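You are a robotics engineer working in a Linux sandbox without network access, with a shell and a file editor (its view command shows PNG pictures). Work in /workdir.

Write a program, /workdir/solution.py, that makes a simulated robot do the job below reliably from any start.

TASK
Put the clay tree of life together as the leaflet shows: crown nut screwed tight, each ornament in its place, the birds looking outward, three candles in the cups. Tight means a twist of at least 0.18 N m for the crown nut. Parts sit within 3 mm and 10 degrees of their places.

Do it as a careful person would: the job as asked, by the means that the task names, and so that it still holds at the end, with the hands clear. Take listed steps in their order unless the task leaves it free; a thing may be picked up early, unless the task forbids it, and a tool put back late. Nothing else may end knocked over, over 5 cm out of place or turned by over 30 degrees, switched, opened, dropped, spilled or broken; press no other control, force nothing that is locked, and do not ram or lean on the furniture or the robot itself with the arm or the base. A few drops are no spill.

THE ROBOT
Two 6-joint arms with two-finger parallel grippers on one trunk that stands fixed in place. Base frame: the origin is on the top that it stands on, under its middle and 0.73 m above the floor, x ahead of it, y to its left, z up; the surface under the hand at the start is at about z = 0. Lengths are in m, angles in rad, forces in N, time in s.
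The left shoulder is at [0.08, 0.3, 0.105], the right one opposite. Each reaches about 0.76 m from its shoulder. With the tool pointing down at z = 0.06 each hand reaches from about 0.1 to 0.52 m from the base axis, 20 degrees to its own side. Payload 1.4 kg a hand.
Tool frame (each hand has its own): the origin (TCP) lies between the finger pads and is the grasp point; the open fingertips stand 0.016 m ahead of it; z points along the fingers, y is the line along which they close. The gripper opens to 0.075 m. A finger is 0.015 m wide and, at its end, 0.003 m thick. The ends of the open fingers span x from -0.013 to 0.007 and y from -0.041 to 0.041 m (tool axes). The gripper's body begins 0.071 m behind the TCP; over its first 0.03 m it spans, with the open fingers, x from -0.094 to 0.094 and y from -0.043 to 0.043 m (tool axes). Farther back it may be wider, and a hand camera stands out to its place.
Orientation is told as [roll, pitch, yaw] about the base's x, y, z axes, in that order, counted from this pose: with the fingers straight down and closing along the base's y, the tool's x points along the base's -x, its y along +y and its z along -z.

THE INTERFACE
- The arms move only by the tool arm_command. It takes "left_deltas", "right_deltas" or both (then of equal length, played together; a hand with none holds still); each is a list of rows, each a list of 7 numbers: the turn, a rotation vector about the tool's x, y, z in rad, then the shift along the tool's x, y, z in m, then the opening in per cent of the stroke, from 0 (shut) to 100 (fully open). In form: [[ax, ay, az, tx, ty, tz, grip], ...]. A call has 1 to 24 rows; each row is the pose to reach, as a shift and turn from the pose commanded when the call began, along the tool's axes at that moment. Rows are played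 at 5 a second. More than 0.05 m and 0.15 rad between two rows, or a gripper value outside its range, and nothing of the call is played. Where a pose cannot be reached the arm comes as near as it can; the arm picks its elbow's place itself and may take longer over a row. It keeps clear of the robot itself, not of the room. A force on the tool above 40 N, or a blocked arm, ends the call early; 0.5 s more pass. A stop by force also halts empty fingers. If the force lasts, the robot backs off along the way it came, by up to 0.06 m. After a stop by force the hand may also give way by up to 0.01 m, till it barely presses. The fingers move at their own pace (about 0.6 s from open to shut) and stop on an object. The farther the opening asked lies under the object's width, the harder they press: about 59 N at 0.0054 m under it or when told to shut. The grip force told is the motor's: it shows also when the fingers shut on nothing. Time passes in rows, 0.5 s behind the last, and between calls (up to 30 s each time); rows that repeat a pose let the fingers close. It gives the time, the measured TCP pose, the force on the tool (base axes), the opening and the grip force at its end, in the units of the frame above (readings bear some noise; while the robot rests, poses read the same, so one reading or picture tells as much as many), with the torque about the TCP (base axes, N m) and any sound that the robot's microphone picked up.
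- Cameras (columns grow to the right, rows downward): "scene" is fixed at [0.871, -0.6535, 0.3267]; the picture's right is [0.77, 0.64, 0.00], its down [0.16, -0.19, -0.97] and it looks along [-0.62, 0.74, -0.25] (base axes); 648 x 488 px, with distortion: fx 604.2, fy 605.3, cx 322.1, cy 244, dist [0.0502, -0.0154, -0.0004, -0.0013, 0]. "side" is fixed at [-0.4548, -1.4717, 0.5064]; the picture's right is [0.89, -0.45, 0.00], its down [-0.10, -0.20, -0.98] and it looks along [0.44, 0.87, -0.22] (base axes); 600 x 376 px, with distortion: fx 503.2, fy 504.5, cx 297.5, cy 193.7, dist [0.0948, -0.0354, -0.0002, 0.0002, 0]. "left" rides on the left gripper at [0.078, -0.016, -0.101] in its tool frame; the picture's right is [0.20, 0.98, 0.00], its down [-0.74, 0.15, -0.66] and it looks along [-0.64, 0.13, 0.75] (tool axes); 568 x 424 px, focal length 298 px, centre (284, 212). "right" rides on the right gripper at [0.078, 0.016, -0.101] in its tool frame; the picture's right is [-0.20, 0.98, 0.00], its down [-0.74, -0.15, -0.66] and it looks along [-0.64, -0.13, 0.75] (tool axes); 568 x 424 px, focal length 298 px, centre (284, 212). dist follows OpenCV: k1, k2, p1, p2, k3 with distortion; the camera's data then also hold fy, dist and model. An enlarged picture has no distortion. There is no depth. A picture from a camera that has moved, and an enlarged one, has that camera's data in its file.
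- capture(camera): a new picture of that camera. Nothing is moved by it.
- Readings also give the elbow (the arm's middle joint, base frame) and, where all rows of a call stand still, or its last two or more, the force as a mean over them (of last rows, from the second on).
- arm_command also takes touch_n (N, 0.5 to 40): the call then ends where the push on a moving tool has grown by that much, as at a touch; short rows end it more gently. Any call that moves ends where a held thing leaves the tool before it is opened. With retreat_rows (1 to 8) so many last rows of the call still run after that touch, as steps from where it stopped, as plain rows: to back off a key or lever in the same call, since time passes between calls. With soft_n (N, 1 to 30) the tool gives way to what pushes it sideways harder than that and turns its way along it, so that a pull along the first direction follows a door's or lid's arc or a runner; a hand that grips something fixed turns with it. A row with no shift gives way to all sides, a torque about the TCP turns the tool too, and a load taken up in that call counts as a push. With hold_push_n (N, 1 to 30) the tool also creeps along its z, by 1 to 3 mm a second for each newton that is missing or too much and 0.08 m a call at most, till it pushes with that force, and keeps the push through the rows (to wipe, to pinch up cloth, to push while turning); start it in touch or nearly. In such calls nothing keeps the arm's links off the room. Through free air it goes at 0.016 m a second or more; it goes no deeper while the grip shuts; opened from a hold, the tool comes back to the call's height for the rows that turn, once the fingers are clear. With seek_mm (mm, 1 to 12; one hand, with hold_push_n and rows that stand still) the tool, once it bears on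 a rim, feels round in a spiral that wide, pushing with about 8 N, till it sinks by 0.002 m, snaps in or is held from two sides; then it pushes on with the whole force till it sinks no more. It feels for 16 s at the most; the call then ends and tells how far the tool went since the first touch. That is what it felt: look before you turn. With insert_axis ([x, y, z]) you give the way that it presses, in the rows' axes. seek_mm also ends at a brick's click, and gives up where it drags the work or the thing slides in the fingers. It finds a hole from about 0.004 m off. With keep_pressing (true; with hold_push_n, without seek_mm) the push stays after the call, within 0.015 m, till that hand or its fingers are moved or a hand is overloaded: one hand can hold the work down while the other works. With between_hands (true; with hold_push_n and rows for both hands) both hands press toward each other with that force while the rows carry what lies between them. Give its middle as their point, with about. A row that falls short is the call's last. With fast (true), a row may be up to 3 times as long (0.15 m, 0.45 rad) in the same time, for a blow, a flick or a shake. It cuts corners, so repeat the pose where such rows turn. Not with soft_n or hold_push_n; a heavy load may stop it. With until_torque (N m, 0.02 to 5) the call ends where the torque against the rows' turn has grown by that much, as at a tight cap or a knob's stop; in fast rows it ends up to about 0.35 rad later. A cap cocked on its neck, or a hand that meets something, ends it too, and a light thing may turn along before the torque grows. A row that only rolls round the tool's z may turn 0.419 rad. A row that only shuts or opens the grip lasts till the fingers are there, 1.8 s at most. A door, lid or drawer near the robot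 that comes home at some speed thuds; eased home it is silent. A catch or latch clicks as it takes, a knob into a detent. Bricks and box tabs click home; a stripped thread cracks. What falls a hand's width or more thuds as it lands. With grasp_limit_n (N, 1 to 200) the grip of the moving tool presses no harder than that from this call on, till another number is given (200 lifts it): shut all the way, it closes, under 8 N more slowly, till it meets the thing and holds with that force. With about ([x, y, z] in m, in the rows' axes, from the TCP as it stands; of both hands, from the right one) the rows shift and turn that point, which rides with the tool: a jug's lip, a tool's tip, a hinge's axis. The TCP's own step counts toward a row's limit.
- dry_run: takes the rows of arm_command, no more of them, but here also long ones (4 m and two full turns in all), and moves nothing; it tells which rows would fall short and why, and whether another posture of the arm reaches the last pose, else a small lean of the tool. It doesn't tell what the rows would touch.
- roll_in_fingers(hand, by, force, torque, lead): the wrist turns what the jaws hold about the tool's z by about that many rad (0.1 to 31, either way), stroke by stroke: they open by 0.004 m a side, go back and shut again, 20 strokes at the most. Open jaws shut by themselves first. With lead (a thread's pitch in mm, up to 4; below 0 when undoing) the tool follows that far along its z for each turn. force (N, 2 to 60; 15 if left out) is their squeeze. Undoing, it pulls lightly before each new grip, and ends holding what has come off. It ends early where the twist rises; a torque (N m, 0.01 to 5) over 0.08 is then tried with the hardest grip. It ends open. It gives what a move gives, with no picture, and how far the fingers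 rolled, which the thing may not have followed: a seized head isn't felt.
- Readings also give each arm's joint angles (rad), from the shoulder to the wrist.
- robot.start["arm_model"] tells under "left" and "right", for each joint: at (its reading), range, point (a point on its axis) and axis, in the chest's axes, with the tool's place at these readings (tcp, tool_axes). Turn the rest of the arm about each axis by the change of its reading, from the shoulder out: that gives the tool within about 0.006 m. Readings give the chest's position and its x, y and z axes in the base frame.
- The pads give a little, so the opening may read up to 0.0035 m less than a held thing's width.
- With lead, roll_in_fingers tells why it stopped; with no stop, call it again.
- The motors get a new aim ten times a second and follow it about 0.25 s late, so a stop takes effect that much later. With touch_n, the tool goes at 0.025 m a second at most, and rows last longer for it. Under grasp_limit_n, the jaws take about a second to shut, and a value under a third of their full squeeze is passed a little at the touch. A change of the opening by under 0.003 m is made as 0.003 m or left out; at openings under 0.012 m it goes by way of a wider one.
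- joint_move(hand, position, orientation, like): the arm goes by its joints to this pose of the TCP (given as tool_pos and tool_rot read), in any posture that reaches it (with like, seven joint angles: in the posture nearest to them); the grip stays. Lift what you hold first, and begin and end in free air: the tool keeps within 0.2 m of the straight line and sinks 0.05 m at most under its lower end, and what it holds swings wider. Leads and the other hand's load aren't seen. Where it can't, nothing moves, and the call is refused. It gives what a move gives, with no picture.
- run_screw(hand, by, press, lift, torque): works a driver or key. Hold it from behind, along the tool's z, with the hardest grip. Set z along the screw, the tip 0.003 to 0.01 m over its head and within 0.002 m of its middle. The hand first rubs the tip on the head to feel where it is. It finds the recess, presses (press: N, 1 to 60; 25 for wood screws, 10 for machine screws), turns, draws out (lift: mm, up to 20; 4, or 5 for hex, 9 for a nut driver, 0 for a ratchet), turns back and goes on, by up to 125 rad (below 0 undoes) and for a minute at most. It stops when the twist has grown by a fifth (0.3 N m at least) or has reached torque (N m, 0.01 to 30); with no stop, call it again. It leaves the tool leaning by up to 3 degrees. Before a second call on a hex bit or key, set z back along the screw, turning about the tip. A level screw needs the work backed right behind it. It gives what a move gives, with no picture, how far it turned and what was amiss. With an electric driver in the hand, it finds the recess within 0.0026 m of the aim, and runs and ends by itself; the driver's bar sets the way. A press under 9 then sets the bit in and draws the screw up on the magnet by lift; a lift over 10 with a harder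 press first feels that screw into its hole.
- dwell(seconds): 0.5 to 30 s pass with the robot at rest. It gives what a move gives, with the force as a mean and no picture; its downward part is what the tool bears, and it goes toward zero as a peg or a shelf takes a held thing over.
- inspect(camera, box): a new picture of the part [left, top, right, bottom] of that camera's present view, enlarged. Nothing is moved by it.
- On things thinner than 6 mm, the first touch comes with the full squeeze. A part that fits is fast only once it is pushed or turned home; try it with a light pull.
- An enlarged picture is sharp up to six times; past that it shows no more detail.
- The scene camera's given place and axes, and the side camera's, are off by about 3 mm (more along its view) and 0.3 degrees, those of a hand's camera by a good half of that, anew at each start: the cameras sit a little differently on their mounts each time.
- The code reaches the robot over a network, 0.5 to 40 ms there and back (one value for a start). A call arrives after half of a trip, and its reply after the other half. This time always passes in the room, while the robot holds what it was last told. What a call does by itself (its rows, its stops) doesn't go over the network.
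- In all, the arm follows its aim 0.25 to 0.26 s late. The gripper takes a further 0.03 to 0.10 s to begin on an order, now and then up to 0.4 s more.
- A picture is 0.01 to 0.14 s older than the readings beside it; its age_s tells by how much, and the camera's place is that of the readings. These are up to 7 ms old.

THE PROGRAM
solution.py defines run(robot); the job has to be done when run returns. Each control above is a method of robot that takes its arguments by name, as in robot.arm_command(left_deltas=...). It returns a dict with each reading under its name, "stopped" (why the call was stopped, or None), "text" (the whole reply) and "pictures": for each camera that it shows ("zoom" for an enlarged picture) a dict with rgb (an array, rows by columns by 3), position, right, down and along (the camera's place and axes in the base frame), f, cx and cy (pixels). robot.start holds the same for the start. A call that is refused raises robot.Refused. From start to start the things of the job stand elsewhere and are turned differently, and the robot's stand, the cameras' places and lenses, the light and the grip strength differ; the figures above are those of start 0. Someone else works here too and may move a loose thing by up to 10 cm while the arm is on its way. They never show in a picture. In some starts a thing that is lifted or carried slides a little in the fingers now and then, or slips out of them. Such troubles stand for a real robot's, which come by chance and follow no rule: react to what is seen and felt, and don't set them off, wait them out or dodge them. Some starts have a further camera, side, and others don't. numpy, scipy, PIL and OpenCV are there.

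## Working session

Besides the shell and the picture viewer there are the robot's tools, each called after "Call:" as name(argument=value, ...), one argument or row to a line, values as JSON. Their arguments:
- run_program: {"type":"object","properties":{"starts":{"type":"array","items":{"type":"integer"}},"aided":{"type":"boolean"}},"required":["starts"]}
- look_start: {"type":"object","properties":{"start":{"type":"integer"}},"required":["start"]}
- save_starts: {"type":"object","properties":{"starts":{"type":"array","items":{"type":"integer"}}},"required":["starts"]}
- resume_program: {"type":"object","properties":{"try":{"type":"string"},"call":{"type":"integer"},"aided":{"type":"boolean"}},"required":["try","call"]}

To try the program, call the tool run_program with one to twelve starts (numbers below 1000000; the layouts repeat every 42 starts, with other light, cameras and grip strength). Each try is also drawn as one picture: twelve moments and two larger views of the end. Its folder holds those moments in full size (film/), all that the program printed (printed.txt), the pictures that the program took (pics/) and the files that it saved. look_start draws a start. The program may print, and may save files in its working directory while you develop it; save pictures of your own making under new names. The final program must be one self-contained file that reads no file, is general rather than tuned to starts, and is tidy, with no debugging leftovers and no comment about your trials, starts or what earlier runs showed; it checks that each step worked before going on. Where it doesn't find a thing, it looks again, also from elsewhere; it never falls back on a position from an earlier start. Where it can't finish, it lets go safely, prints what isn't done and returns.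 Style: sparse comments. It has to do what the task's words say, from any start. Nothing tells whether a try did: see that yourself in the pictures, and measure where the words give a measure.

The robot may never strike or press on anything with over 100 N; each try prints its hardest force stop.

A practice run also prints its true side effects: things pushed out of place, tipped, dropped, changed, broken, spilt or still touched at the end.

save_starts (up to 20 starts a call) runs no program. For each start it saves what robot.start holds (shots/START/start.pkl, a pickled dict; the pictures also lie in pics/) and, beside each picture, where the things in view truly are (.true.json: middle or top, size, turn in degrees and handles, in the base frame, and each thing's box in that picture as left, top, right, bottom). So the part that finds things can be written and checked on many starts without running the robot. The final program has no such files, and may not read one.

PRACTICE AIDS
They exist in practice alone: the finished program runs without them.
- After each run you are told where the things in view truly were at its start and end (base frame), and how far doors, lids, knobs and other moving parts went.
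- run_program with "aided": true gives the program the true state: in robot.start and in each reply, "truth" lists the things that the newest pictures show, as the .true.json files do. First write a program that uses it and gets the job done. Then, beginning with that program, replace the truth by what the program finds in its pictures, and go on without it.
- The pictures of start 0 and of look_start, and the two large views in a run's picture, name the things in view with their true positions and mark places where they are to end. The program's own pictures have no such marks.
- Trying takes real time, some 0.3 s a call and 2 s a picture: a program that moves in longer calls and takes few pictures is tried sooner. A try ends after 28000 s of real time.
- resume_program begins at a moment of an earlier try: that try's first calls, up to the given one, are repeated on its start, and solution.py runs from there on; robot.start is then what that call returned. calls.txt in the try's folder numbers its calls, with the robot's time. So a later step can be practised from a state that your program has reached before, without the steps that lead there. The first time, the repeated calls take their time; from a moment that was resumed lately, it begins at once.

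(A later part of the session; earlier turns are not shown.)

Call:
run_program(
  starts=[58,67,71,74,45,57,63,97],
)

```text
start 58: the program ran to its end; ended at 1692 s after 1231 calls; force stops 0; side effects: none; picture: runs/030_start58/film.png
truly, at the start (base frame, m): tree foot middle [0.151, -0.065, 0.075], turned 92.0 degrees; long bough middle [0.419, 0.273, 0.031], turned -90.0 degrees; trunk bead middle [0.413, -0.253, 0.018], turned -161.0 degrees; short bough middle [0.292, -0.414, 0.021], turned 165.0 degrees; clay cactus middle [0.353, 0.312, 0.026], turned -144.0 degrees; clay pomegranate middle [0.331, 0.119, 0.02], turned 96.0 degrees; clay flower middle [0.191, 0.083, 0.016], turned 170.0 degrees; clay bird middle [0.335, 0.065, 0.015], turned 44.0 degrees; clay bird middle [0.19, 0.487, 0.007], turned -34.0 degrees; clay flower middle [0.329, 0.481, 0.016], turned 17.0 degrees; clay cactus middle [0.358, 0.368, 0.026], turned -16.0 degrees; clay pomegranate middle [0.481, 0.315, 0.02], turned -75.0 degrees; purple candle middle [0.409, -0.109, 0.034], turned -76.0 degrees; purple candle middle [0.429, 0.051, 0.034], turned -43.0 degrees; purple candle middle [0.345, -0.071, 0.034], turned -85.0 degrees; crown nut middle [0.473, -0.31, 0.017], turned -67.0 degrees
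truly, at the end (base frame, m): tree foot middle [0.255, -0.003, 0.075], turned 90.0 degrees; long bough middle [0.255, -0.004, 0.081], turned -90.0 degrees; trunk bead middle [0.254, -0.004, 0.094], turned -80.0 degrees; short bough middle [0.254, -0.003, 0.133], turned -90.0 degrees; clay cactus middle [0.296, 0.033, 0.047], turned -121.0 degrees; clay pomegranate middle [0.214, 0.034, 0.041], turned 105.0 degrees; clay flower middle [0.255, -0.093, 0.085], turned -119.0 degrees; clay bird middle [0.335, 0.065, 0.015], turned 44.0 degrees; clay bird middle [0.19, 0.487, 0.007], turned -34.0 degrees; clay flower middle [0.254, 0.086, 0.085], turned -90.0 degrees; clay cactus middle [0.295, -0.039, 0.047], turned -60.0 degrees; clay pomegranate middle [0.214, -0.039, 0.041], turned 159.0 degrees; purple candle middle [0.409, -0.109, 0.034], turned -76.0 degrees; purple candle middle [0.429, 0.051, 0.034], turned -43.0 degrees; purple candle middle [0.345, -0.071, 0.034], turned -85.0 degrees; crown nut middle [0.255, -0.003, 0.161], turned -2.0 degrees
foot: the teal bird is not where it was
short bough: the short bough left the fingers
crown nut: the teal bird is not where it was
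crown nut: the teal bird is not where it was
crown nut: the teal bird is not where it was
crown nut: the teal bird is not where it was
crown nut: the teal bird is not where it was
crown nut: the teal bird is not where it was
crown nut: the teal bird is not where it was
Not done: teal bird, yellow bird, top candle, left candle, right candle, tightening the crown nut
[call 1231 t 1692 real 2084] pics 608

start 67: the program ran to its end; ended at 1587 s after 1054 calls; force stops 0; side effects: none; picture: runs/030_start67/film.png
truly, at the start (base frame, m): tree foot middle [0.335, -0.175, 0.075], turned -100.0 degrees; long bough middle [0.422, 0.238, 0.031], turned 91.0 degrees; trunk bead middle [0.209, -0.573, 0.018], turned 113.0 degrees; short bough middle [0.379, -0.316, 0.021], turned -24.0 degrees; clay cactus middle [0.403, -0.04, 0.026], turned -41.0 degrees; clay pomegranate middle [0.152, 0.299, 0.02], turned 70.0 degrees; clay flower middle [0.516, 0.147, 0.016], turned 32.0 degrees; clay bird middle [0.121, -0.143, 0.007], turned -68.0 degrees; clay bird middle [0.363, 0.151, 0.007], turned -56.0 degrees; clay flower middle [0.335, -0.045, 0.016], turned -42.0 degrees; clay cactus middle [0.151, -0.045, 0.012], turned 29.0 degrees; clay pomegranate middle [0.132, 0.042, 0.02], turned -101.0 degrees; purple candle middle [0.077, -0.474, 0.034], turned -172.0 degrees; purple candle middle [0.403, -0.451, 0.034], turned -86.0 degrees; purple candle middle [0.386, -0.382, 0.034], turned 93.0 degrees; crown nut middle [0.211, -0.106, 0.017], turned 92.0 degrees
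truly, at the end (base frame, m): tree foot middle [0.265, -0.129, 0.075], turned -116.0 degrees; long bough middle [0.264, -0.129, 0.081], turned 62.0 degrees; trunk bead middle [0.263, -0.129, 0.094], turned -162.0 degrees; short bough middle [0.264, -0.129, 0.133], turned 64.0 degrees; clay cactus middle [0.317, -0.115, 0.047], turned -102.0 degrees; clay pomegranate middle [0.212, -0.144, 0.041], turned -85.0 degrees; clay flower middle [0.223, -0.209, 0.085], turned 41.0 degrees; clay bird middle [0.287, -0.086, 0.163], turned 63.0 degrees; clay bird middle [0.242, -0.172, 0.163], turned -117.0 degrees; clay flower middle [0.306, -0.05, 0.085], turned 3.0 degrees; clay cactus middle [0.286, -0.18, 0.047], turned 118.0 degrees; clay pomegranate middle [0.243, -0.079, 0.041], turned -112.0 degrees; purple candle middle [0.326, -0.01, 0.122], turned -14.0 degrees; purple candle middle [0.201, -0.248, 0.122], turned -69.0 degrees; purple candle middle [0.264, -0.13, 0.19], turned 133.0 degrees; crown nut middle [0.265, -0.129, 0.155], turned -103.0 degrees
teal bird: the fingers did not close as they should
teal bird: the fingers did not close as they should
teal bird: the fingers did not close as they should
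The tree of life is put together.
[call 1054 t 1587 real 2488] pics 419

start 71: the program ran to its end; ended at 1369 s after 920 calls; force stops 0; side effects: none; picture: runs/030_start71/film.png
truly, at the start (base frame, m): tree foot middle [0.285, 0.038, 0.075], turned -102.0 degrees; long bough middle [0.475, 0.275, 0.031], turned -88.0 degrees; trunk bead middle [0.256, -0.439, 0.018], turned 48.0 degrees; short bough middle [0.179, -0.125, 0.021], turned -54.0 degrees; clay cactus middle [0.399, 0.371, 0.026], turned -98.0 degrees; clay pomegranate middle [0.091, 0.166, 0.02], turned 24.0 degrees; clay flower middle [0.324, 0.409, 0.016], turned -33.0 degrees; clay bird middle [0.328, -0.102, 0.007], turned -93.0 degrees; clay bird middle [0.408, 0.247, 0.007], turned -165.0 degrees; clay flower middle [0.247, 0.395, 0.016], turned -176.0 degrees; clay cactus middle [0.557, 0.33, 0.026], turned 146.0 degrees; clay pomegranate middle [0.48, 0.082, 0.02], turned -44.0 degrees; purple candle middle [0.411, -0.213, 0.034], turned 150.0 degrees; purple candle middle [0.283, -0.408, 0.009], turned -4.0 degrees; purple candle middle [0.404, -0.276, 0.034], turned 1.0 degrees; crown nut middle [0.482, -0.248, 0.017], turned -86.0 degrees
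truly, at the end (base frame, m): tree foot middle [0.287, 0.047, 0.075], turned -132.0 degrees; long bough middle [0.287, 0.047, 0.081], turned -132.0 degrees; trunk bead middle [0.287, 0.046, 0.094], turned 63.0 degrees; short bough middle [0.287, 0.047, 0.133], turned -134.0 degrees; clay cactus middle [0.342, 0.046, 0.047], turned -88.0 degrees; clay pomegranate middle [0.233, 0.047, 0.041], turned -85.0 degrees; clay flower middle [0.227, -0.02, 0.085], turned 120.0 degrees; clay bird middle [0.321, 0.082, 0.163], turned 47.0 degrees; clay bird middle [0.254, 0.012, 0.163], turned -134.0 degrees; clay flower middle [0.348, 0.114, 0.085], turned -43.0 degrees; clay cactus middle [0.293, -0.007, 0.047], turned -117.0 degrees; clay pomegranate middle [0.281, 0.101, 0.041], turned -151.0 degrees; purple candle middle [0.287, 0.047, 0.19], turned 139.0 degrees; purple candle middle [0.197, -0.052, 0.122], turned -106.0 degrees; purple candle middle [0.379, 0.146, 0.122], turned 33.0 degrees; crown nut middle [0.287, 0.047, 0.155], turned -105.0 degrees
crown nut: the short bough is not where it was
The tree of life is put together.
[call 920 t 1369 real 2383] pics 370

start 74: the program ran to its end; ended at 2191 s after 1648 calls; force stops 0; side effects: none; picture: runs/030_start74/film.png
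truly, at the start (base frame, m): tree foot middle [0.276, -0.126, 0.075], turned -87.0 degrees; long bough middle [0.464, 0.226, 0.031], turned 90.0 degrees; trunk bead middle [0.376, 0.061, 0.018], turned 159.0 degrees; short bough middle [0.394, -0.41, 0.021], turned -166.0 degrees; clay cactus middle [0.134, -0.029, 0.026], turned 94.0 degrees; clay pomegranate middle [0.154, 0.28, 0.02], turned 170.0 degrees; clay flower middle [0.056, 0.169, 0.016], turned -84.0 degrees; clay bird middle [0.409, -0.072, 0.007], turned -168.0 degrees; clay bird middle [0.414, -0.008, 0.015], turned 7.0 degrees; clay flower middle [0.13, 0.131, 0.016], turned 26.0 degrees; clay cactus middle [0.131, 0.037, 0.026], turned -126.0 degrees; clay pomegranate middle [0.384, 0.244, 0.02], turned 7.0 degrees; purple candle middle [0.159, -0.179, 0.034], turned 83.0 degrees; purple candle middle [0.139, -0.373, 0.034], turned -41.0 degrees; purple candle middle [0.392, -0.299, 0.034], turned 27.0 degrees; crown nut middle [0.278, -0.249, 0.017], turned -83.0 degrees
truly, at the end (base frame, m): tree foot middle [0.236, -0.079, 0.075], turned -75.0 degrees; long bough middle [0.236, -0.078, 0.081], turned 105.0 degrees; trunk bead middle [0.237, -0.078, 0.094], turned -137.0 degrees; short bough middle [0.236, -0.079, 0.133], turned -75.0 degrees; clay cactus middle [0.284, -0.103, 0.047], turned -31.0 degrees; clay pomegranate middle [0.187, -0.054, 0.041], turned 93.0 degrees; clay flower middle [0.259, -0.165, 0.085], turned 97.0 degrees; clay bird middle [0.223, -0.032, 0.163], turned 108.0 degrees; clay bird middle [0.439, 0.025, 0.015], turned 56.0 degrees; clay flower middle [0.213, 0.009, 0.085], turned -13.0 degrees; clay cactus middle [0.266, -0.033, 0.047], turned 179.0 degrees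; clay pomegranate middle [0.205, -0.124, 0.041], turned -40.0 degrees; purple candle middle [0.159, -0.179, 0.034], turned 83.0 degrees; purple candle middle [0.139, -0.373, 0.034], turned -41.0 degrees; purple candle middle [0.392, -0.299, 0.034], turned 27.0 degrees; crown nut middle [0.236, -0.079, 0.155], turned -125.0 degrees
teal bird: the fingers did not close as they should
yellow bird: the yellow bird is not where it was
yellow bird: the yellow bird is not where it was
yellow bird: the yellow bird is not where it was
yellow bird: the yellow bird is not where it was
yellow bird: the yellow bird is not where it was
yellow bird: the yellow bird is not where it was
yellow bird: the yellow bird does not show in the fingers
Not done: yellow bird, top candle, left candle, right candle
[call 1648 t 2191 real 3260] pics 869

start 45: the program ran to its end; ended at 1431 s after 1039 calls; force stops 0; side effects: none; picture: runs/030_start45/film.png
truly, at the start (base frame, m): tree foot middle [0.329, -0.035, 0.075], turned -88.0 degrees; long bough middle [0.502, 0.195, 0.031], turned -90.0 degrees; trunk bead middle [0.441, -0.175, 0.018], turned 179.0 degrees; short bough middle [0.42, -0.315, 0.021], turned 81.0 degrees; clay cactus middle [0.304, 0.408, 0.026], turned -92.0 degrees; clay pomegranate middle [0.419, 0.182, 0.02], turned 93.0 degrees; clay flower middle [0.173, 0.163, 0.016], turned 164.0 degrees; clay bird middle [0.489, -0.007, 0.007], turned -144.0 degrees; clay bird middle [0.19, 0.213, 0.007], turned -81.0 degrees; clay flower middle [0.423, 0.095, 0.016], turned 51.0 degrees; clay cactus middle [0.128, -0.026, 0.026], turned -178.0 degrees; clay pomegranate middle [0.442, -0.09, 0.02], turned 128.0 degrees; purple candle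 middle [0.11, -0.179, 0.034], turned -123.0 degrees; purple candle middle [0.527, -0.411, 0.034], turned -179.0 degrees; purple candle middle [0.181, -0.368, 0.034], turned -100.0 degrees; crown nut middle [0.186, -0.049, 0.017], turned 5.0 degrees
truly, at the end (base frame, m): tree foot middle [0.325, -0.031, 0.075], turned -108.0 degrees; long bough middle [0.325, -0.031, 0.081], turned -112.0 degrees; trunk bead middle [0.325, -0.032, 0.094], turned 176.0 degrees; short bough middle [0.325, -0.031, 0.133], turned 71.0 degrees; clay cactus middle [0.375, -0.01, 0.047], turned -123.0 degrees; clay pomegranate middle [0.275, -0.053, 0.041], turned 37.0 degrees; clay flower middle [0.293, -0.115, 0.085], turned 144.0 degrees; clay bird middle [0.341, 0.015, 0.163], turned 71.0 degrees; clay bird middle [0.31, -0.077, 0.163], turned -109.0 degrees; clay flower middle [0.359, 0.053, 0.085], turned 39.0 degrees; clay cactus middle [0.353, -0.078, 0.047], turned 117.0 degrees; clay pomegranate middle [0.298, 0.016, 0.041], turned -165.0 degrees; purple candle middle [0.325, -0.031, 0.19], turned -63.0 degrees; purple candle middle [0.276, -0.157, 0.122], turned -120.0 degrees; purple candle middle [0.375, 0.095, 0.122], turned -33.0 degrees; crown nut middle [0.325, -0.031, 0.155], turned -42.0 degrees
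The tree of life is put together.
[call 1039 t 1431 real 2393] pics 435

start 57: the program ran to its end; ended at 1416 s after 925 calls; force stops 0; side effects: none; picture: runs/030_start57/film.png
truly, at the start (base frame, m): tree foot middle [0.325, 0.073, 0.075], turned -167.0 degrees; long bough middle [0.476, 0.395, 0.031], turned -90.0 degrees; trunk bead middle [0.428, 0.208, 0.018], turned 174.0 degrees; short bough middle [0.442, -0.289, 0.021], turned -113.0 degrees; clay cactus middle [0.154, 0.325, 0.026], turned -65.0 degrees; clay pomegranate middle [0.152, 0.193, 0.02], turned 39.0 degrees; clay flower middle [0.423, 0.378, 0.016], turned -31.0 degrees; clay bird middle [0.526, 0.067, 0.007], turned -147.0 degrees; clay bird middle [0.363, 0.563, 0.007], turned -179.0 degrees; clay flower middle [0.158, 0.046, 0.016], turned -51.0 degrees; clay cactus middle [0.246, 0.192, 0.026], turned 1.0 degrees; clay pomegranate middle [0.117, 0.479, 0.02], turned -18.0 degrees; purple candle middle [0.491, -0.09, 0.034], turned -99.0 degrees; purple candle middle [0.25, -0.301, 0.034], turned -86.0 degrees; purple candle middle [0.359, -0.041, 0.034], turned -177.0 degrees; crown nut middle [0.212, -0.072, 0.017], turned 161.0 degrees
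truly, at the end (base frame, m): tree foot middle [0.274, 0.028, 0.075], turned -112.0 degrees; long bough middle [0.274, 0.028, 0.081], turned 68.0 degrees; trunk bead middle [0.274, 0.029, 0.094], turned 94.0 degrees; short bough middle [0.274, 0.028, 0.133], turned -112.0 degrees; clay cactus middle [0.299, -0.02, 0.047], turned -97.0 degrees; clay pomegranate middle [0.25, 0.078, 0.041], turned -150.0 degrees; clay flower middle [0.242, -0.056, 0.085], turned -141.0 degrees; clay bird middle [0.292, 0.073, 0.163], turned 68.0 degrees; clay bird middle [0.256, -0.016, 0.163], turned -112.0 degrees; clay flower middle [0.307, 0.112, 0.085], turned -97.0 degrees; clay cactus middle [0.325, 0.046, 0.047], turned 21.0 degrees; clay pomegranate middle [0.223, 0.011, 0.041], turned 96.0 degrees; purple candle middle [0.225, -0.098, 0.122], turned -68.0 degrees; purple candle middle [0.323, 0.154, 0.122], turned -52.0 degrees; purple candle middle [0.275, 0.029, 0.19], turned 161.0 degrees; crown nut middle [0.274, 0.028, 0.155], turned 142.0 degrees
The tree of life is put together.
[call 925 t 1416 real 2179] pics 380

start 63: the program ran to its end; ended at 1992 s after 1383 calls; force stops 0; side effects: none; picture: runs/030_start63/film.png
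truly, at the start (base frame, m): tree foot middle [0.295, -0.389, 0.075], turned 50.0 degrees; long bough middle [0.557, -0.035, 0.031], turned 156.0 degrees; trunk bead middle [0.212, -0.583, 0.018], turned 43.0 degrees; short bough middle [0.435, -0.611, 0.021], turned 152.0 degrees; clay cactus middle [0.48, -0.12, 0.012], turned 102.0 degrees; clay pomegranate middle [0.198, -0.226, 0.02], turned 39.0 degrees; clay flower middle [0.176, -0.055, 0.016], turned 64.0 degrees; clay bird middle [0.161, -0.2, 0.007], turned -174.0 degrees; clay bird middle [0.173, -0.034, 0.007], turned 88.0 degrees; clay flower middle [0.441, -0.459, 0.016], turned -128.0 degrees; clay cactus middle [0.11, -0.11, 0.026], turned 72.0 degrees; clay pomegranate middle [0.483, -0.276, 0.02], turned -101.0 degrees; purple candle middle [0.432, -0.708, 0.034], turned 144.0 degrees; purple candle middle [0.486, -0.53, 0.034], turned 72.0 degrees; purple candle middle [0.23, -0.661, 0.034], turned 58.0 degrees; crown nut middle [0.142, -0.622, 0.017], turned 154.0 degrees
truly, at the end (base frame, m): tree foot middle [0.345, -0.345, 0.075], turned 96.0 degrees; long bough middle [0.345, -0.345, 0.081], turned -84.0 degrees; trunk bead middle [0.346, -0.345, 0.094], turned 114.0 degrees; short bough middle [0.345, -0.346, 0.133], turned 96.0 degrees; clay cactus middle [0.39, -0.376, 0.047], turned -120.0 degrees; clay pomegranate middle [0.3, -0.314, 0.041], turned 158.0 degrees; clay flower middle [0.355, -0.434, 0.085], turned -101.0 degrees; clay bird middle [0.339, -0.297, 0.163], turned 96.0 degrees; clay bird middle [0.351, -0.393, 0.163], turned -85.0 degrees; clay flower middle [0.336, -0.256, 0.085], turned -98.0 degrees; clay cactus middle [0.381, -0.304, 0.047], turned 50.0 degrees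; clay pomegranate middle [0.309, -0.386, 0.041], turned 116.0 degrees; purple candle middle [0.359, -0.479, 0.122], turned -178.0 degrees; purple candle middle [0.33, -0.211, 0.122], turned 139.0 degrees; purple candle middle [0.344, -0.345, 0.19], turned 114.0 degrees; crown nut middle [0.345, -0.345, 0.155], turned 177.0 degrees
foot: the foot left the fingers
front right pomegranate: the pomegranate is not where it was
bead: the bead left the fingers
The tree of life is put together.
[call 1383 t 1992 real 3082] pics 585

start 97: the program ran to its end; ended at 1362 s after 938 calls; force stops 0; side effects: none; picture: runs/030_start97/film.png
truly, at the start (base frame, m): tree foot middle [0.341, -0.344, 0.075], turned -103.0 degrees; long bough middle [0.463, 0.021, 0.031], turned 87.0 degrees; trunk bead middle [0.09, -0.574, 0.018], turned 141.0 degrees; short bough middle [0.491, -0.468, 0.021], turned -103.0 degrees; clay cactus middle [0.111, 0.106, 0.026], turned 8.0 degrees; clay pomegranate middle [0.166, -0.077, 0.02], turned -77.0 degrees; clay flower middle [0.143, -0.143, 0.016], turned 40.0 degrees; clay bird middle [0.382, 0.012, 0.007], turned 25.0 degrees; clay bird middle [0.389, -0.071, 0.007], turned 87.0 degrees; clay flower middle [0.192, 0.038, 0.016], turned 88.0 degrees; clay cactus middle [0.084, -0.095, 0.026], turned 179.0 degrees; clay pomegranate middle [0.123, -0.023, 0.02], turned 166.0 degrees; purple candle middle [0.419, -0.493, 0.034], turned -108.0 degrees; purple candle middle [0.431, -0.208, 0.034], turned 46.0 degrees; purple candle middle [0.208, -0.623, 0.034], turned 170.0 degrees; crown nut middle [0.489, -0.233, 0.017], turned -128.0 degrees
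truly, at the end (base frame, m): tree foot middle [0.337, -0.248, 0.075], turned -130.0 degrees; long bough middle [0.337, -0.248, 0.081], turned 48.0 degrees; trunk bead middle [0.336, -0.248, 0.094], turned -124.0 degrees; short bough middle [0.337, -0.248, 0.133], turned 49.0 degrees; clay cactus middle [0.344, -0.302, 0.047], turned -40.0 degrees; clay pomegranate middle [0.329, -0.194, 0.041], turned -59.0 degrees; clay flower middle [0.277, -0.315, 0.085], turned 51.0 degrees; clay bird middle [0.369, -0.211, 0.163], turned 49.0 degrees; clay bird middle [0.305, -0.284, 0.163], turned -132.0 degrees; clay flower middle [0.396, -0.182, 0.085], turned 47.0 degrees; clay cactus middle [0.391, -0.247, 0.047], turned 110.0 degrees; clay pomegranate middle [0.282, -0.249, 0.041], turned 3.0 degrees; purple candle middle [0.426, -0.148, 0.122], turned -65.0 degrees; purple candle middle [0.337, -0.248, 0.19], turned 68.0 degrees; purple candle middle [0.246, -0.349, 0.122], turned -152.0 degrees; crown nut middle [0.337, -0.248, 0.155], turned 131.0 degrees
The tree of life is put together.
[call 938 t 1362 real 2214] pics 385
```

```bash
cd /workdir; head -30 tmp/watch.txt; grep -h "RESULT\|HITS" tmp/b_f1/*.txt | paste - - ; grep -n "teal" runs/030_start58/log.txt | cut -c1-200 | head -70
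```

```text
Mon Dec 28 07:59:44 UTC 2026
Mem:            3984         597        2998          13         636        3387
  PID %CPU   RSS CMD
 2345  0.3     0 [kdamond.0]
    1  0.2 14760 /process_api --firecracker-init --addr 0.0.0.0:2024 --max-ws-buffer-size 32768 --block-local-connection
   43  0.0     0 [khugepaged]
 8861  0.0     0 [kworker/1:0-virtio_vsock]
10014  0.0     0 [kworker/0:2-virtio_vsock]
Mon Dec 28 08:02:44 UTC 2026
Mem:            3984        1961        1528          13         743        2022
  PID %CPU   RSS CMD
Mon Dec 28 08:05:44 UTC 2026
Mem:            3984        2482        1093          13         659        1502
  PID %CPU   RSS CMD
HITS 0 []	RESULT 0 FAIL ['back right cactus', 'long bough', 'pink flower', 'orange flower', 'bead', 'short bough', 'crown nut', 'teal bird', 'yellow bird', 'top candle', 'left candle', 'right candle'] False
HITS 0 []	RESULT 1 OK [] True
HITS 0 []	RESULT 10 OK [] True
HITS 0 []	RESULT 11 OK [] True
HITS 0 []	RESULT 12 OK [] True
HITS 0 []	RESULT 13 OK [] True
HITS 0 []	RESULT 14 OK [] True
HITS 0 []	RESULT 15 OK [] True
HITS 0 []	RESULT 16 OK [] True
HITS 0 []	RESULT 17 OK [] True
HITS 0 []	RESULT 18 OK [] True
HITS 0 []	RESULT 19 OK [] True
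HITS 0 []	RESULT 2 OK [] True
HITS 0 []	RESULT 20 OK [] True
HITS 0 []	RESULT 21 OK [] True
HITS 0 []	RESULT 22 OK [] True
HITS 0 []	RESULT 23 OK [] True
HITS 0 []	RESULT 24 OK [] True
HITS 0 []	RESULT 25 OK [] True
HITS 0 []	RESULT 26 OK [] True
HITS 0 []	RESULT 27 OK [] True
HITS 0 []	RESULT 28 OK [] True
HITS 0 []	RESULT 29 OK [] True
HITS 0 []	RESULT 3 OK [] True
HITS 0 []	RESULT 32 OK [] True
HITS 0 []	RESULT 37 OK [] True
HITS 0 []	RESULT 4 OK [] True
HITS 0 []	RESULT 5 OK [] True
HITS 0 []	RESULT 6 OK [] True
HITS 0 []	RESULT 7 OK [] True
HITS 0 []	RESULT 9 OK [] True
51:      23 rec1 teal bird 0.64 [311.2  67.6  23.7] tilt 8 low -0.0
54:      26 rec2 teal bird 0.58 [322.6  76.1  10.5] tilt 3 low -13.2
62:      34 rec1 teal bird 0.57 [317.4  67.8  23.8] tilt 5 low 0.0
79:      51 rec2 teal bird 0.59 [320.6  74.   10.8] tilt 1 low -12.9
81:      53 rec1 teal bird 0.63 [314.   69.7  23.6] tilt 3 low -0.1
86:      58 rec2 teal bird 0.50 [322.2  75.6   9.9] tilt 3 low -13.9
87:      59 rec1 teal bird 0.71 [320.3  68.8   7.2] tilt 93 low -3.1
88:      60 rec2 teal bird 0.51 [324.7  75.9   5.1] tilt 6 low -18.7
89:      61 rec1 teal bird 0.60 [328.1  81.1  23.3] tilt 6 low -0.5
90:      62 rec2 teal bird 0.60 [323.1  74.    0.3] tilt 7 low -23.4
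91:      63 rec1 teal bird 0.54 [318.5  76.2  23.4] tilt 9 low -0.2
92:      64 rec1 teal bird 0.52 [329.2  83.5  14.1] tilt 135 low -4.9
93:      65 rec1 teal bird 0.67 [317.6  70.   23.5] tilt 0 low -0.2
94:      66 rec2 teal bird 0.60 [324.5  76.7   4.2] tilt 8 low -19.6
95:      67 rec1 teal bird 0.53 [312.   75.2  23.8] tilt 11 low 0.2
96:      68 rec1 teal bird 0.70 [319.1  70.6  11.7] tilt 87 low 4.2
97:   searched: missing [] unsure ['teal bird'] [call 197 t 299 real 322]
104:  carry teal bird [319.1  70.6  11.7] tilt 90 left cost 9.5 w 26.000000000000004 in part 105 on table 15 -> free spot [180.7 451.8  10. ] [call 197 t 299 real 341]
105:       locate teal bird 1 0.12 deg [-0.6 -0.5 -6.7] mm [7.1 2.8 0.8] d69 c200
106:  !! TROUBLE Trouble the teal bird is not where it was ['carry', 'take', '__enter__', 'hand_at', 'locate'] [call 200 t 319 real 354]
113:      71 rec1 teal bird 0.63 [315.1  67.   23.7] tilt 3 low -0.1
114:      72 rec2 teal bird 0.61 [318.5  71.9  16.6] tilt 4 low -7.1
503:  carry teal bird [318.5  71.9  23.8] tilt 4 left cost 10.52 w 14.0 in part 30 on table 30 -> free spot [409.6 194.3   0.1] [call 600 t 822 real 1000]
504:       locate teal bird 1 0.14 deg [ 0.7 -0.6  8. ] mm [ 3.5  4.2 -3.1] d242 c603
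505:  !! TROUBLE Trouble the teal bird is not where it was ['carry', 'take', '__enter__', 'hand_at', 'locate'] [call 603 t 833 real 1007]
516:      245 rec1 teal bird 0.61 [315.6  66.7  23.5] tilt 3 low -0.2
517:      246 rec2 teal bird 0.49 [320.7  79.1  12.5] tilt 12 low -11.1
518:      247 rec1 teal bird 0.74 [321.1  67.7   8. ] tilt 89 low -2.0
519:      248 rec2 teal bird 0.57 [318.1  72.5  14.9] tilt 90 low 5.0
520:      249 rec1 teal bird 0.67 [319.2  73.   14.8] tilt 128 low -5.5
521:      250 rec2 teal bird 0.55 [321.8  78.3  12.2] tilt 11 low -11.4
522:      251 rec1 teal bird 0.61 [318.3  67.1  23.4] tilt 2 low -0.4
523:      252 rec2 teal bird 0.57 [322.7  79.6   9.7] tilt 9 low -14.0
524:      253 rec1 teal bird 0.61 [318.2  70.6  13.9] tilt 138 low -6.2
525:      254 rec2 teal bird 0.55 [322.6  79.    4. ] tilt 10 low -19.7
526:      255 rec1 teal bird 0.65 [317.5  69.3  23.8] tilt 8 low 0.1
527:      256 rec2 teal bird 0.53 [322.1  77.4  10.1] tilt 14 low -13.2
528:      257 rec1 teal bird 0.56 [318.9  71.7  14.1] tilt 126 low -4.8
529:      258 rec2 teal bird 0.55 [323.5  78.4  10.8] tilt 15 low -12.5
530:      259 rec1 teal bird 0.62 [318.1  66.   23.6] tilt 3 low -0.2
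531:      260 rec2 teal bird 0.50 [323.6  77.6  11.3] tilt 17 low -11.8
532:      261 rec1 teal bird 0.55 [319.3  69.5  13.5] tilt 114 low -1.6
533:      262 rec2 teal bird 0.51 [323.9  76.9  10.9] tilt 16 low -12.3
534:      263 rec1 teal bird 0.63 [319.6  67.1  23.5] tilt 3 low -0.2
535:      264 rec2 teal bird 0.52 [323.4  78.3  10.9] tilt 14 low -12.5
536:      265 rec1 teal bird 0.63 [320.4  71.7   8.6] tilt 102 low -6.3
537:      266 rec2 teal bird 0.54 [317.3  75.2  15.8] tilt 114 low -1.4
538:      267 rec1 teal bird 0.56 [316.5  72.1  14.3] tilt 135 low -5.2
539:   searched: missing [] unsure ['teal bird'] [call 729 t 955 real 1155]
541:  carry teal bird [316.5  72.1  19.5] tilt 135 left cost 18.42 w 20.0 in part 125 on table 15 -> free spot [399.3 309.   21.1] [call 729 t 955 real 1156]
542:       locate teal bird 1 0.06 deg [0.2 0.5 4.1] mm [-2.2  3.3 -0.5] d268 c733
543:  !! TROUBLE Trouble the teal bird is not where it was ['carry', 'take', '__enter__', 'hand_at', 'locate'] [call 733 t 966 real 1165]
553:      271 rec1 teal bird 0.51 [326.9  71.4  11.7] tilt 53 low -4.0
554:      272 rec1 teal bird 0.53 [317.4  75.9  23.7] tilt 10 low 0.1
555:      273 rec1 teal bird 0.26 [319.5  73.4  14.6] tilt 109 low 2.1
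556:      274 rec1 teal bird 0.56 [329.   80.5  14.7] tilt 123 low -1.8
557:      275 rec2 teal bird 0.52 [321.8  71.1  10.6] tilt 89 low 2.6
558:      276 rec1 teal bird 0.74 [322.8  70.1   7.8] tilt 90 low -0.3
559:      277 rec2 teal bird 0.58 [320.1  72.1  11.3] tilt 101 low 1.1
560:      278 rec1 teal bird 0.70 [320.1  74.6  14.9] tilt 133 low -4.6
561:      279 rec2 teal bird 0.58 [319.   73.   12.7] tilt 103 low 0.9
562:      280 rec1 teal bird 0.73 [321.3  70.3   8.1] tilt 92 low -2.0
563:      281 rec2 teal bird 0.58 [318.7  72.7  13.8] tilt 94 low 3.3
564:      282 rec1 teal bird 0.53 [317.9  74.7  14.6] tilt 118 low -4.0
565:      283 rec1 teal bird 0.63 [323.2  78.6  23.6] tilt 11 low 0.0
566:      284 rec2 teal bird 0.56 [318.9  74.1  15.1] tilt 119 low -5.8
567:      285 rec1 teal bird 0.68 [319.2  72.1  14.3] tilt 119 low -6.7
568:      286 rec2 teal bird 0.60 [321.4  70.2  11.1] tilt 82 low 3.0
571:  carry teal bird [321.4  70.2   7.2] tilt 90 left cost 8.52 w 20.0 in part 90 on table 0 -> free spot [337.6 197.2   7.2] [call 781 t 1019 real 1231]
572:       locate teal bird 1 0.14 deg [-0.3 -0.2 -0.7] mm [ 1.7  3.  -0.1] d287 c784
```

```bash
cd /workdir && grep -n "yellow" runs/030_start74/log.txt | cut -c1-200 | head -120; cat src/b_shapes.py | grep -n "def bird" -A16
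```

```text
49:      21 rec1 yellow bird 0.54 [422.2 -10.3  23.8] tilt 14 low 0.4
67:      39 rec1 yellow bird 0.76 [422.  -14.1  11.9] tilt 65 low 0.0
73:      45 rec1 yellow bird 0.44 [212.7 397.6  14.5] tilt 111 low 1.6
81:      53 rec2 yellow bird 0.59 [422.7 -12.9  13.4] tilt 65 low 1.5
82:      54 rec1 yellow bird 0.56 [419.  -16.4  23.4] tilt 7 low -0.3
83:      55 rec2 yellow bird 0.52 [424.9 -13.   14. ] tilt 1 low -9.7
84:      56 rec1 yellow bird 0.76 [425.4 -16.4  11.7] tilt 43 low -6.7
85:      57 rec2 yellow bird 0.49 [430.1 -14.9   9.4] tilt 5 low -14.3
86:      58 rec1 yellow bird 0.53 [431.  -20.   11.9] tilt 53 low -3.8
88:      60 rec1 yellow bird 0.44 [224.1 392.3  23.7] tilt 9 low 0.1
89:      61 rec1 yellow bird 0.51 [226.4 392.3  23.6] tilt 9 low 0.0
90:      62 rec1 yellow bird 0.61 [416.5 -13.9  23.6] tilt 3 low -0.2
91:      63 rec2 yellow bird 0.53 [423.9 -12.4  13.8] tilt 3 low -9.9
92:      64 rec1 yellow bird 0.75 [427.4 -17.3  11.8] tilt 44 low -6.4
93:      65 rec2 yellow bird 0.55 [425.6 -13.3  11.8] tilt 6 low -12.0
94:      66 rec1 yellow bird 0.63 [415.6 -15.   23.7] tilt 3 low -0.1
95:      67 rec2 yellow bird 0.54 [430.5 -13.4   5.9] tilt 6 low -17.9
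96:      68 rec1 yellow bird 0.79 [429.1 -14.9  11.4] tilt 61 low -1.6
97:      69 rec2 yellow bird 0.55 [430.9 -13.9   5.8] tilt 10 low -17.9
98:      70 rec1 yellow bird 0.61 [422.3 -14.9  23.7] tilt 3 low -0.1
99:      71 rec2 yellow bird 0.54 [427.4 -13.7  12.4] tilt 14 low -11.0
100:      72 rec1 yellow bird 0.76 [427.3 -16.1  12. ] tilt 38 low -7.8
101:      73 rec2 yellow bird 0.55 [426.7 -12.9  13.7] tilt 12 low -9.7
102:      74 rec1 yellow bird 0.68 [414.6 -16.5  23.7] tilt 4 low -0.1
103:      75 rec2 yellow bird 0.55 [427.2 -13.2  12.6] tilt 7 low -11.1
104:      76 rec1 yellow bird 0.75 [427.1 -17.3  12. ] tilt 40 low -7.2
105:      77 rec2 yellow bird 0.54 [427.4 -13.3  12.7] tilt 8 low -10.9
106:      78 rec1 yellow bird 0.66 [414.7 -14.7  23.6] tilt 4 low -0.2
107:      79 rec2 yellow bird 0.55 [428.9 -12.4  11.2] tilt 5 low -12.6
108:      80 rec1 yellow bird 0.74 [429.4 -15.5  12. ] tilt 42 low -6.8
109:      81 rec2 yellow bird 0.55 [431.2 -13.8   9.8] tilt 6 low -14.0
110:      82 rec1 yellow bird 0.68 [414.7 -18.8  23.7] tilt 5 low -0.0
111:      83 rec2 yellow bird 0.56 [427.6 -14.2  12.5] tilt 10 low -11.2
112:      84 rec1 yellow bird 0.77 [426.7 -16.4  11.9] tilt 41 low -7.2
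113:      85 rec2 yellow bird 0.55 [425.9 -12.9  13.2] tilt 8 low -10.5
114:      86 rec1 yellow bird 0.67 [412.1 -17.9  23.7] tilt 3 low -0.0
115:      87 rec2 yellow bird 0.55 [426.7 -12.8  11.8] tilt 3 low -11.9
116:      88 rec1 yellow bird 0.77 [426.9 -16.5  11.8] tilt 43 low -6.6
117:      89 rec2 yellow bird 0.57 [427.8 -13.4  11.3] tilt 3 low -12.4
118:      90 rec1 yellow bird 0.67 [412.6 -18.8  23.8] tilt 4 low 0.1
119:      91 rec2 yellow bird 0.56 [427.2 -13.9  12.4] tilt 8 low -11.3
120:      92 rec1 yellow bird 0.74 [426.4 -16.8  11.8] tilt 41 low -7.1
121:      93 rec2 yellow bird 0.51 [426.3 -16.5  13.4] tilt 42 low -5.4
122:      94 rec1 yellow bird 0.61 [412.5 -22.6  23.7] tilt 10 low 0.1
123:      95 rec2 yellow bird 0.51 [425.9 -14.6  14.2] tilt 12 low -9.4
124:      96 rec1 yellow bird 0.74 [426.3 -16.9  11.9] tilt 39 low -7.5
125:      97 rec2 yellow bird 0.51 [429.1 -11.8   9.4] tilt 8 low -14.2
126:      98 rec1 yellow bird 0.70 [413.4 -19.6  23.1] tilt 17 low -0.1
127:      99 rec2 yellow bird 0.54 [426.  -13.5  11. ] tilt 5 low -12.7
128:      100 rec1 yellow bird 0.59 [415.6  -8.   23.7] tilt 4 low -0.0
129:      101 rec2 yellow bird 0.54 [425.5 -13.3  12.5] tilt 11 low -11.0
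130:      102 rec1 yellow bird 0.61 [413.  -22.2  23.8] tilt 10 low 0.2
131:      103 rec2 yellow bird 0.52 [429.  -12.8  10.3] tilt 5 low -13.5
132:      104 rec1 yellow bird 0.77 [427.3 -15.7  11.8] tilt 39 low -7.6
133:      105 rec2 yellow bird 0.53 [427.6 -12.1  11.1] tilt 4 low -12.6
134:      106 rec1 yellow bird 0.67 [414.1 -17.5  23.3] tilt 19 low 0.4
135:      107 rec2 yellow bird 0.53 [429.3 -11.5  10.4] tilt 1 low -13.3
136:      108 rec1 yellow bird 0.57 [420.1  -7.2  23.3] tilt 8 low -0.4
137:      109 rec2 yellow bird 0.52 [430.7 -12.3   9. ] tilt 1 low -14.7
138:      110 rec1 yellow bird 0.61 [413.4 -21.5  23.7] tilt 9 low 0.1
139:      111 rec2 yellow bird 0.53 [427.3 -12.8   9.6] tilt 6 low -14.1
140:      112 rec1 yellow bird 0.66 [427.5 -17.2  11.4] tilt 46 low -6.1
141:      113 rec2 yellow bird 0.55 [425.2 -13.1  14.2] tilt 12 low -9.3
142:      114 rec1 yellow bird 0.68 [415.2 -17.2  23.3] tilt 18 low 0.3
143:      115 rec2 yellow bird 0.55 [427.4 -11.7  10.6] tilt 4 low -13.2
144:      116 rec1 yellow bird 0.59 [419.4  -7.5  23.4] tilt 6 low -0.3
145:      117 rec2 yellow bird 0.53 [427.3 -12.5  10.6] tilt 4 low -13.2
146:      118 rec1 yellow bird 0.63 [414.7 -20.4  23.6] tilt 7 low -0.1
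147:      119 rec2 yellow bird 0.52 [428.6 -12.7  10.6] tilt 7 low -13.1
148:      120 rec1 yellow bird 0.76 [428.  -15.3  12. ] tilt 39 low -7.5
149:   searched: missing [] unsure ['yellow bird'] [call 247 t 256 real 332]
796:      406 rec2 yellow bird 0.59 [424.8 -12.3  12.9] tilt 66 low 1.3
797:      407 rec1 yellow bird 0.75 [423.5 -10.5  11.8] tilt 66 low 0.3
799:      409 rec2 yellow bird 0.59 [424.5 -12.8  12.1] tilt 66 low 0.6
800:      410 rec1 yellow bird 0.74 [425.9 -14.9  12. ] tilt 37 low -7.9
802:      412 rec1 yellow bird 0.49 [218.1 399.6  11.9] tilt 62 low -1.0
803:      413 rec2 yellow bird 0.50 [427.1 -12.4  13.4] tilt 6 low -10.3
804:      414 rec1 yellow bird 0.56 [417.2 -20.1  23.6] tilt 5 low -0.2
805:      415 rec2 yellow bird 0.51 [428.7 -12.3  11.9] tilt 8 low -11.8
806:      416 rec1 yellow bird 0.76 [427.2 -14.7  11.9] tilt 39 low -7.5
807:      417 rec2 yellow bird 0.50 [429.5 -13.5  11.4] tilt 2 low -12.3
808:      418 rec1 yellow bird 0.56 [426.7 -10.8  11.5] tilt 53 low -4.2
809:      419 rec2 yellow bird 0.50 [430.  -13.9  10.5] tilt 9 low -13.2
810:      420 rec1 yellow bird 0.75 [426.3 -14.2  12.1] tilt 35 low -8.3
811:      421 rec2 yellow bird 0.50 [428.2  -8.9  11. ] tilt 40 low -8.3
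812:      422 rec1 yellow bird 0.67 [426.9  -9.   11.2] tilt 39 low -8.3
813:      423 rec2 yellow bird 0.50 [425.8 -12.9  14.1] tilt 4 low -9.6
814:      424 rec1 yellow bird 0.76 [425.5 -15.2  11.9] tilt 33 low -8.8
815:      425 rec2 yellow bird 0.53 [425.7 -15.7  11.6] tilt 34 low -9.0
816:      426 rec1 yellow bird 0.69 [426.7  -8.7  11. ] tilt 40 low -8.2
817:      427 rec2 yellow bird 0.50 [426.2 -10.3  11.8] tilt 41 low -7.3
818:      428 rec1 yellow bird 0.76 [424.3 -15.2  12. ] tilt 33 low -8.8
819:      429 rec2 yellow bird 0.53 [428.  -17.1   9.9] tilt 35 low -10.6
820:      430 rec1 yellow bird 0.69 [428.3  -9.9  11.1] tilt 43 low -7.4
821:      431 rec2 yellow bird 0.49 [429.1 -13.6  10.8] tilt 8 low -12.9
822:      432 rec1 yellow bird 0.77 [425.6 -13.9  11.9] tilt 32 low -9.0
823:      433 rec2 yellow bird 0.51 [427.1  -9.2  12.4] tilt 44 low -5.8
824:      434 rec1 yellow bird 0.69 [426.4  -8.4  11.1] tilt 44 low -7.2
825:      435 rec2 yellow bird 0.51 [427.1 -12.6  10.9] tilt 3 low -12.8
826:      436 rec1 yellow bird 0.62 [415.6  -7.1  23.8] tilt 3 low 0.0
827:      437 rec2 yellow bird 0.51 [430.  -13.2   8.4] tilt 0 low -15.3
828:      438 rec1 yellow bird 0.69 [428.2  -9.7  10.9] tilt 43 low -7.5
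829:      439 rec2 yellow bird 0.50 [430.3 -13.6   8.4] tilt 3 low -15.4
830:      440 rec1 yellow bird 0.61 [417.8  -7.5  23.6] tilt 5 low -0.2
831:      441 rec2 yellow bird 0.50 [429.3 -10.4  10. ] tilt 44 low -8.2
832:      442 rec1 yellow bird 0.68 [427.8 -10.2  11.2] tilt 45 low -6.7
833:      443 rec2 yellow bird 0.51 [428.7 -15.    9.1] tilt 10 low -14.6
834:      444 rec1 yellow bird 0.58 [417.9 -10.9  23.8] tilt 6 low 0.1
835:      445 rec2 yellow bird 0.54 [427.1 -14.5  10.5] tilt 3 low -13.2
836:      446 rec1 yellow bird 0.56 [421.5 -20.9  23.6] tilt 2 low -0.1
837:      447 rec2 yellow bird 0.56 [428.2 -14.4   9.8] tilt 2 low -14.0
838:      448 rec1 yellow bird 0.66 [415.9 -10.1  23.7] tilt 4 low -0.1
839:      449 rec2 yellow bird 0.58 [426.9 -13.4  10.9] tilt 3 low -12.9
840:      450 rec1 yellow bird 0.60 [421.1 -17.   23.7] tilt 5 low -0.1
841:      451 rec2 yellow bird 0.54 [428.1 -11.6  11.1] tilt 5 low -12.7
842:      452 rec1 yellow bird 0.60 [413.5  -5.4  23.9] tilt 7 low 0.2
843:      453 rec2 yellow bird 0.53 [427.2 -11.9  12. ] tilt 7 low -11.7
844:      454 rec1 yellow bird 0.67 [426.5  -8.8  11.3] tilt 41 low -7.7
845:      455 rec2 yellow bird 0.53 [427.7 -11.3  11.6] tilt 6 low -12.1
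846:      456 rec1 yellow bird 0.62 [414.9  -5.5  23.7] tilt 6 low -0.0
116:def bird(colour):
117-    body = [(-8, 19.8), (7.3, 19), (11.8, 21.5), (14.25, 26.5), (15, 29.5), (11.6, 35.6), (4.2, 37.1), (-9.8, 34.9), (-11.9, 31.8)]
118-    wing = [(-9.3, 31.1), (1.8, 33.1), (5.7, 30.7), (7.1, 28.6), (6.4, 25.9), (2.4, 23), (-0.9, 23.3)]
119-    return [pin(), lathe(colour, [(7, 15), (7, 20)]), bevelled(colour, body, 7, 3),
120-            bevelled(colour, [(-9.8, 26.4), (-7.2, 34.1), (-19.25, 45.9), (-24.55, 39)], 4.2, 1),
121-            lathe(colour, [(5.5, 34.7), (6.95, 36.6), (6.95, 43.15), (5.5, 45.4), (1.5, 47.4)], 10, sides=20),
122-            rod(ORANGE, (16, 41), (24.1, 41), 2.85, 0.3, sides=10), slab(GREY, wing, -7.2, 7.2)]
123-
124-
125-def candle():
126-    return [lathe(PURPLE, [(8.5, 0), (9, 0.5), (9, 61.8), (2.8, 68)])]
127-
128-
129-def bead():
130-    return [lathe(ORANGE, [(14, 0), (17.5, 8), (17.5, 28), (14, 36)])]
131-
132-
```

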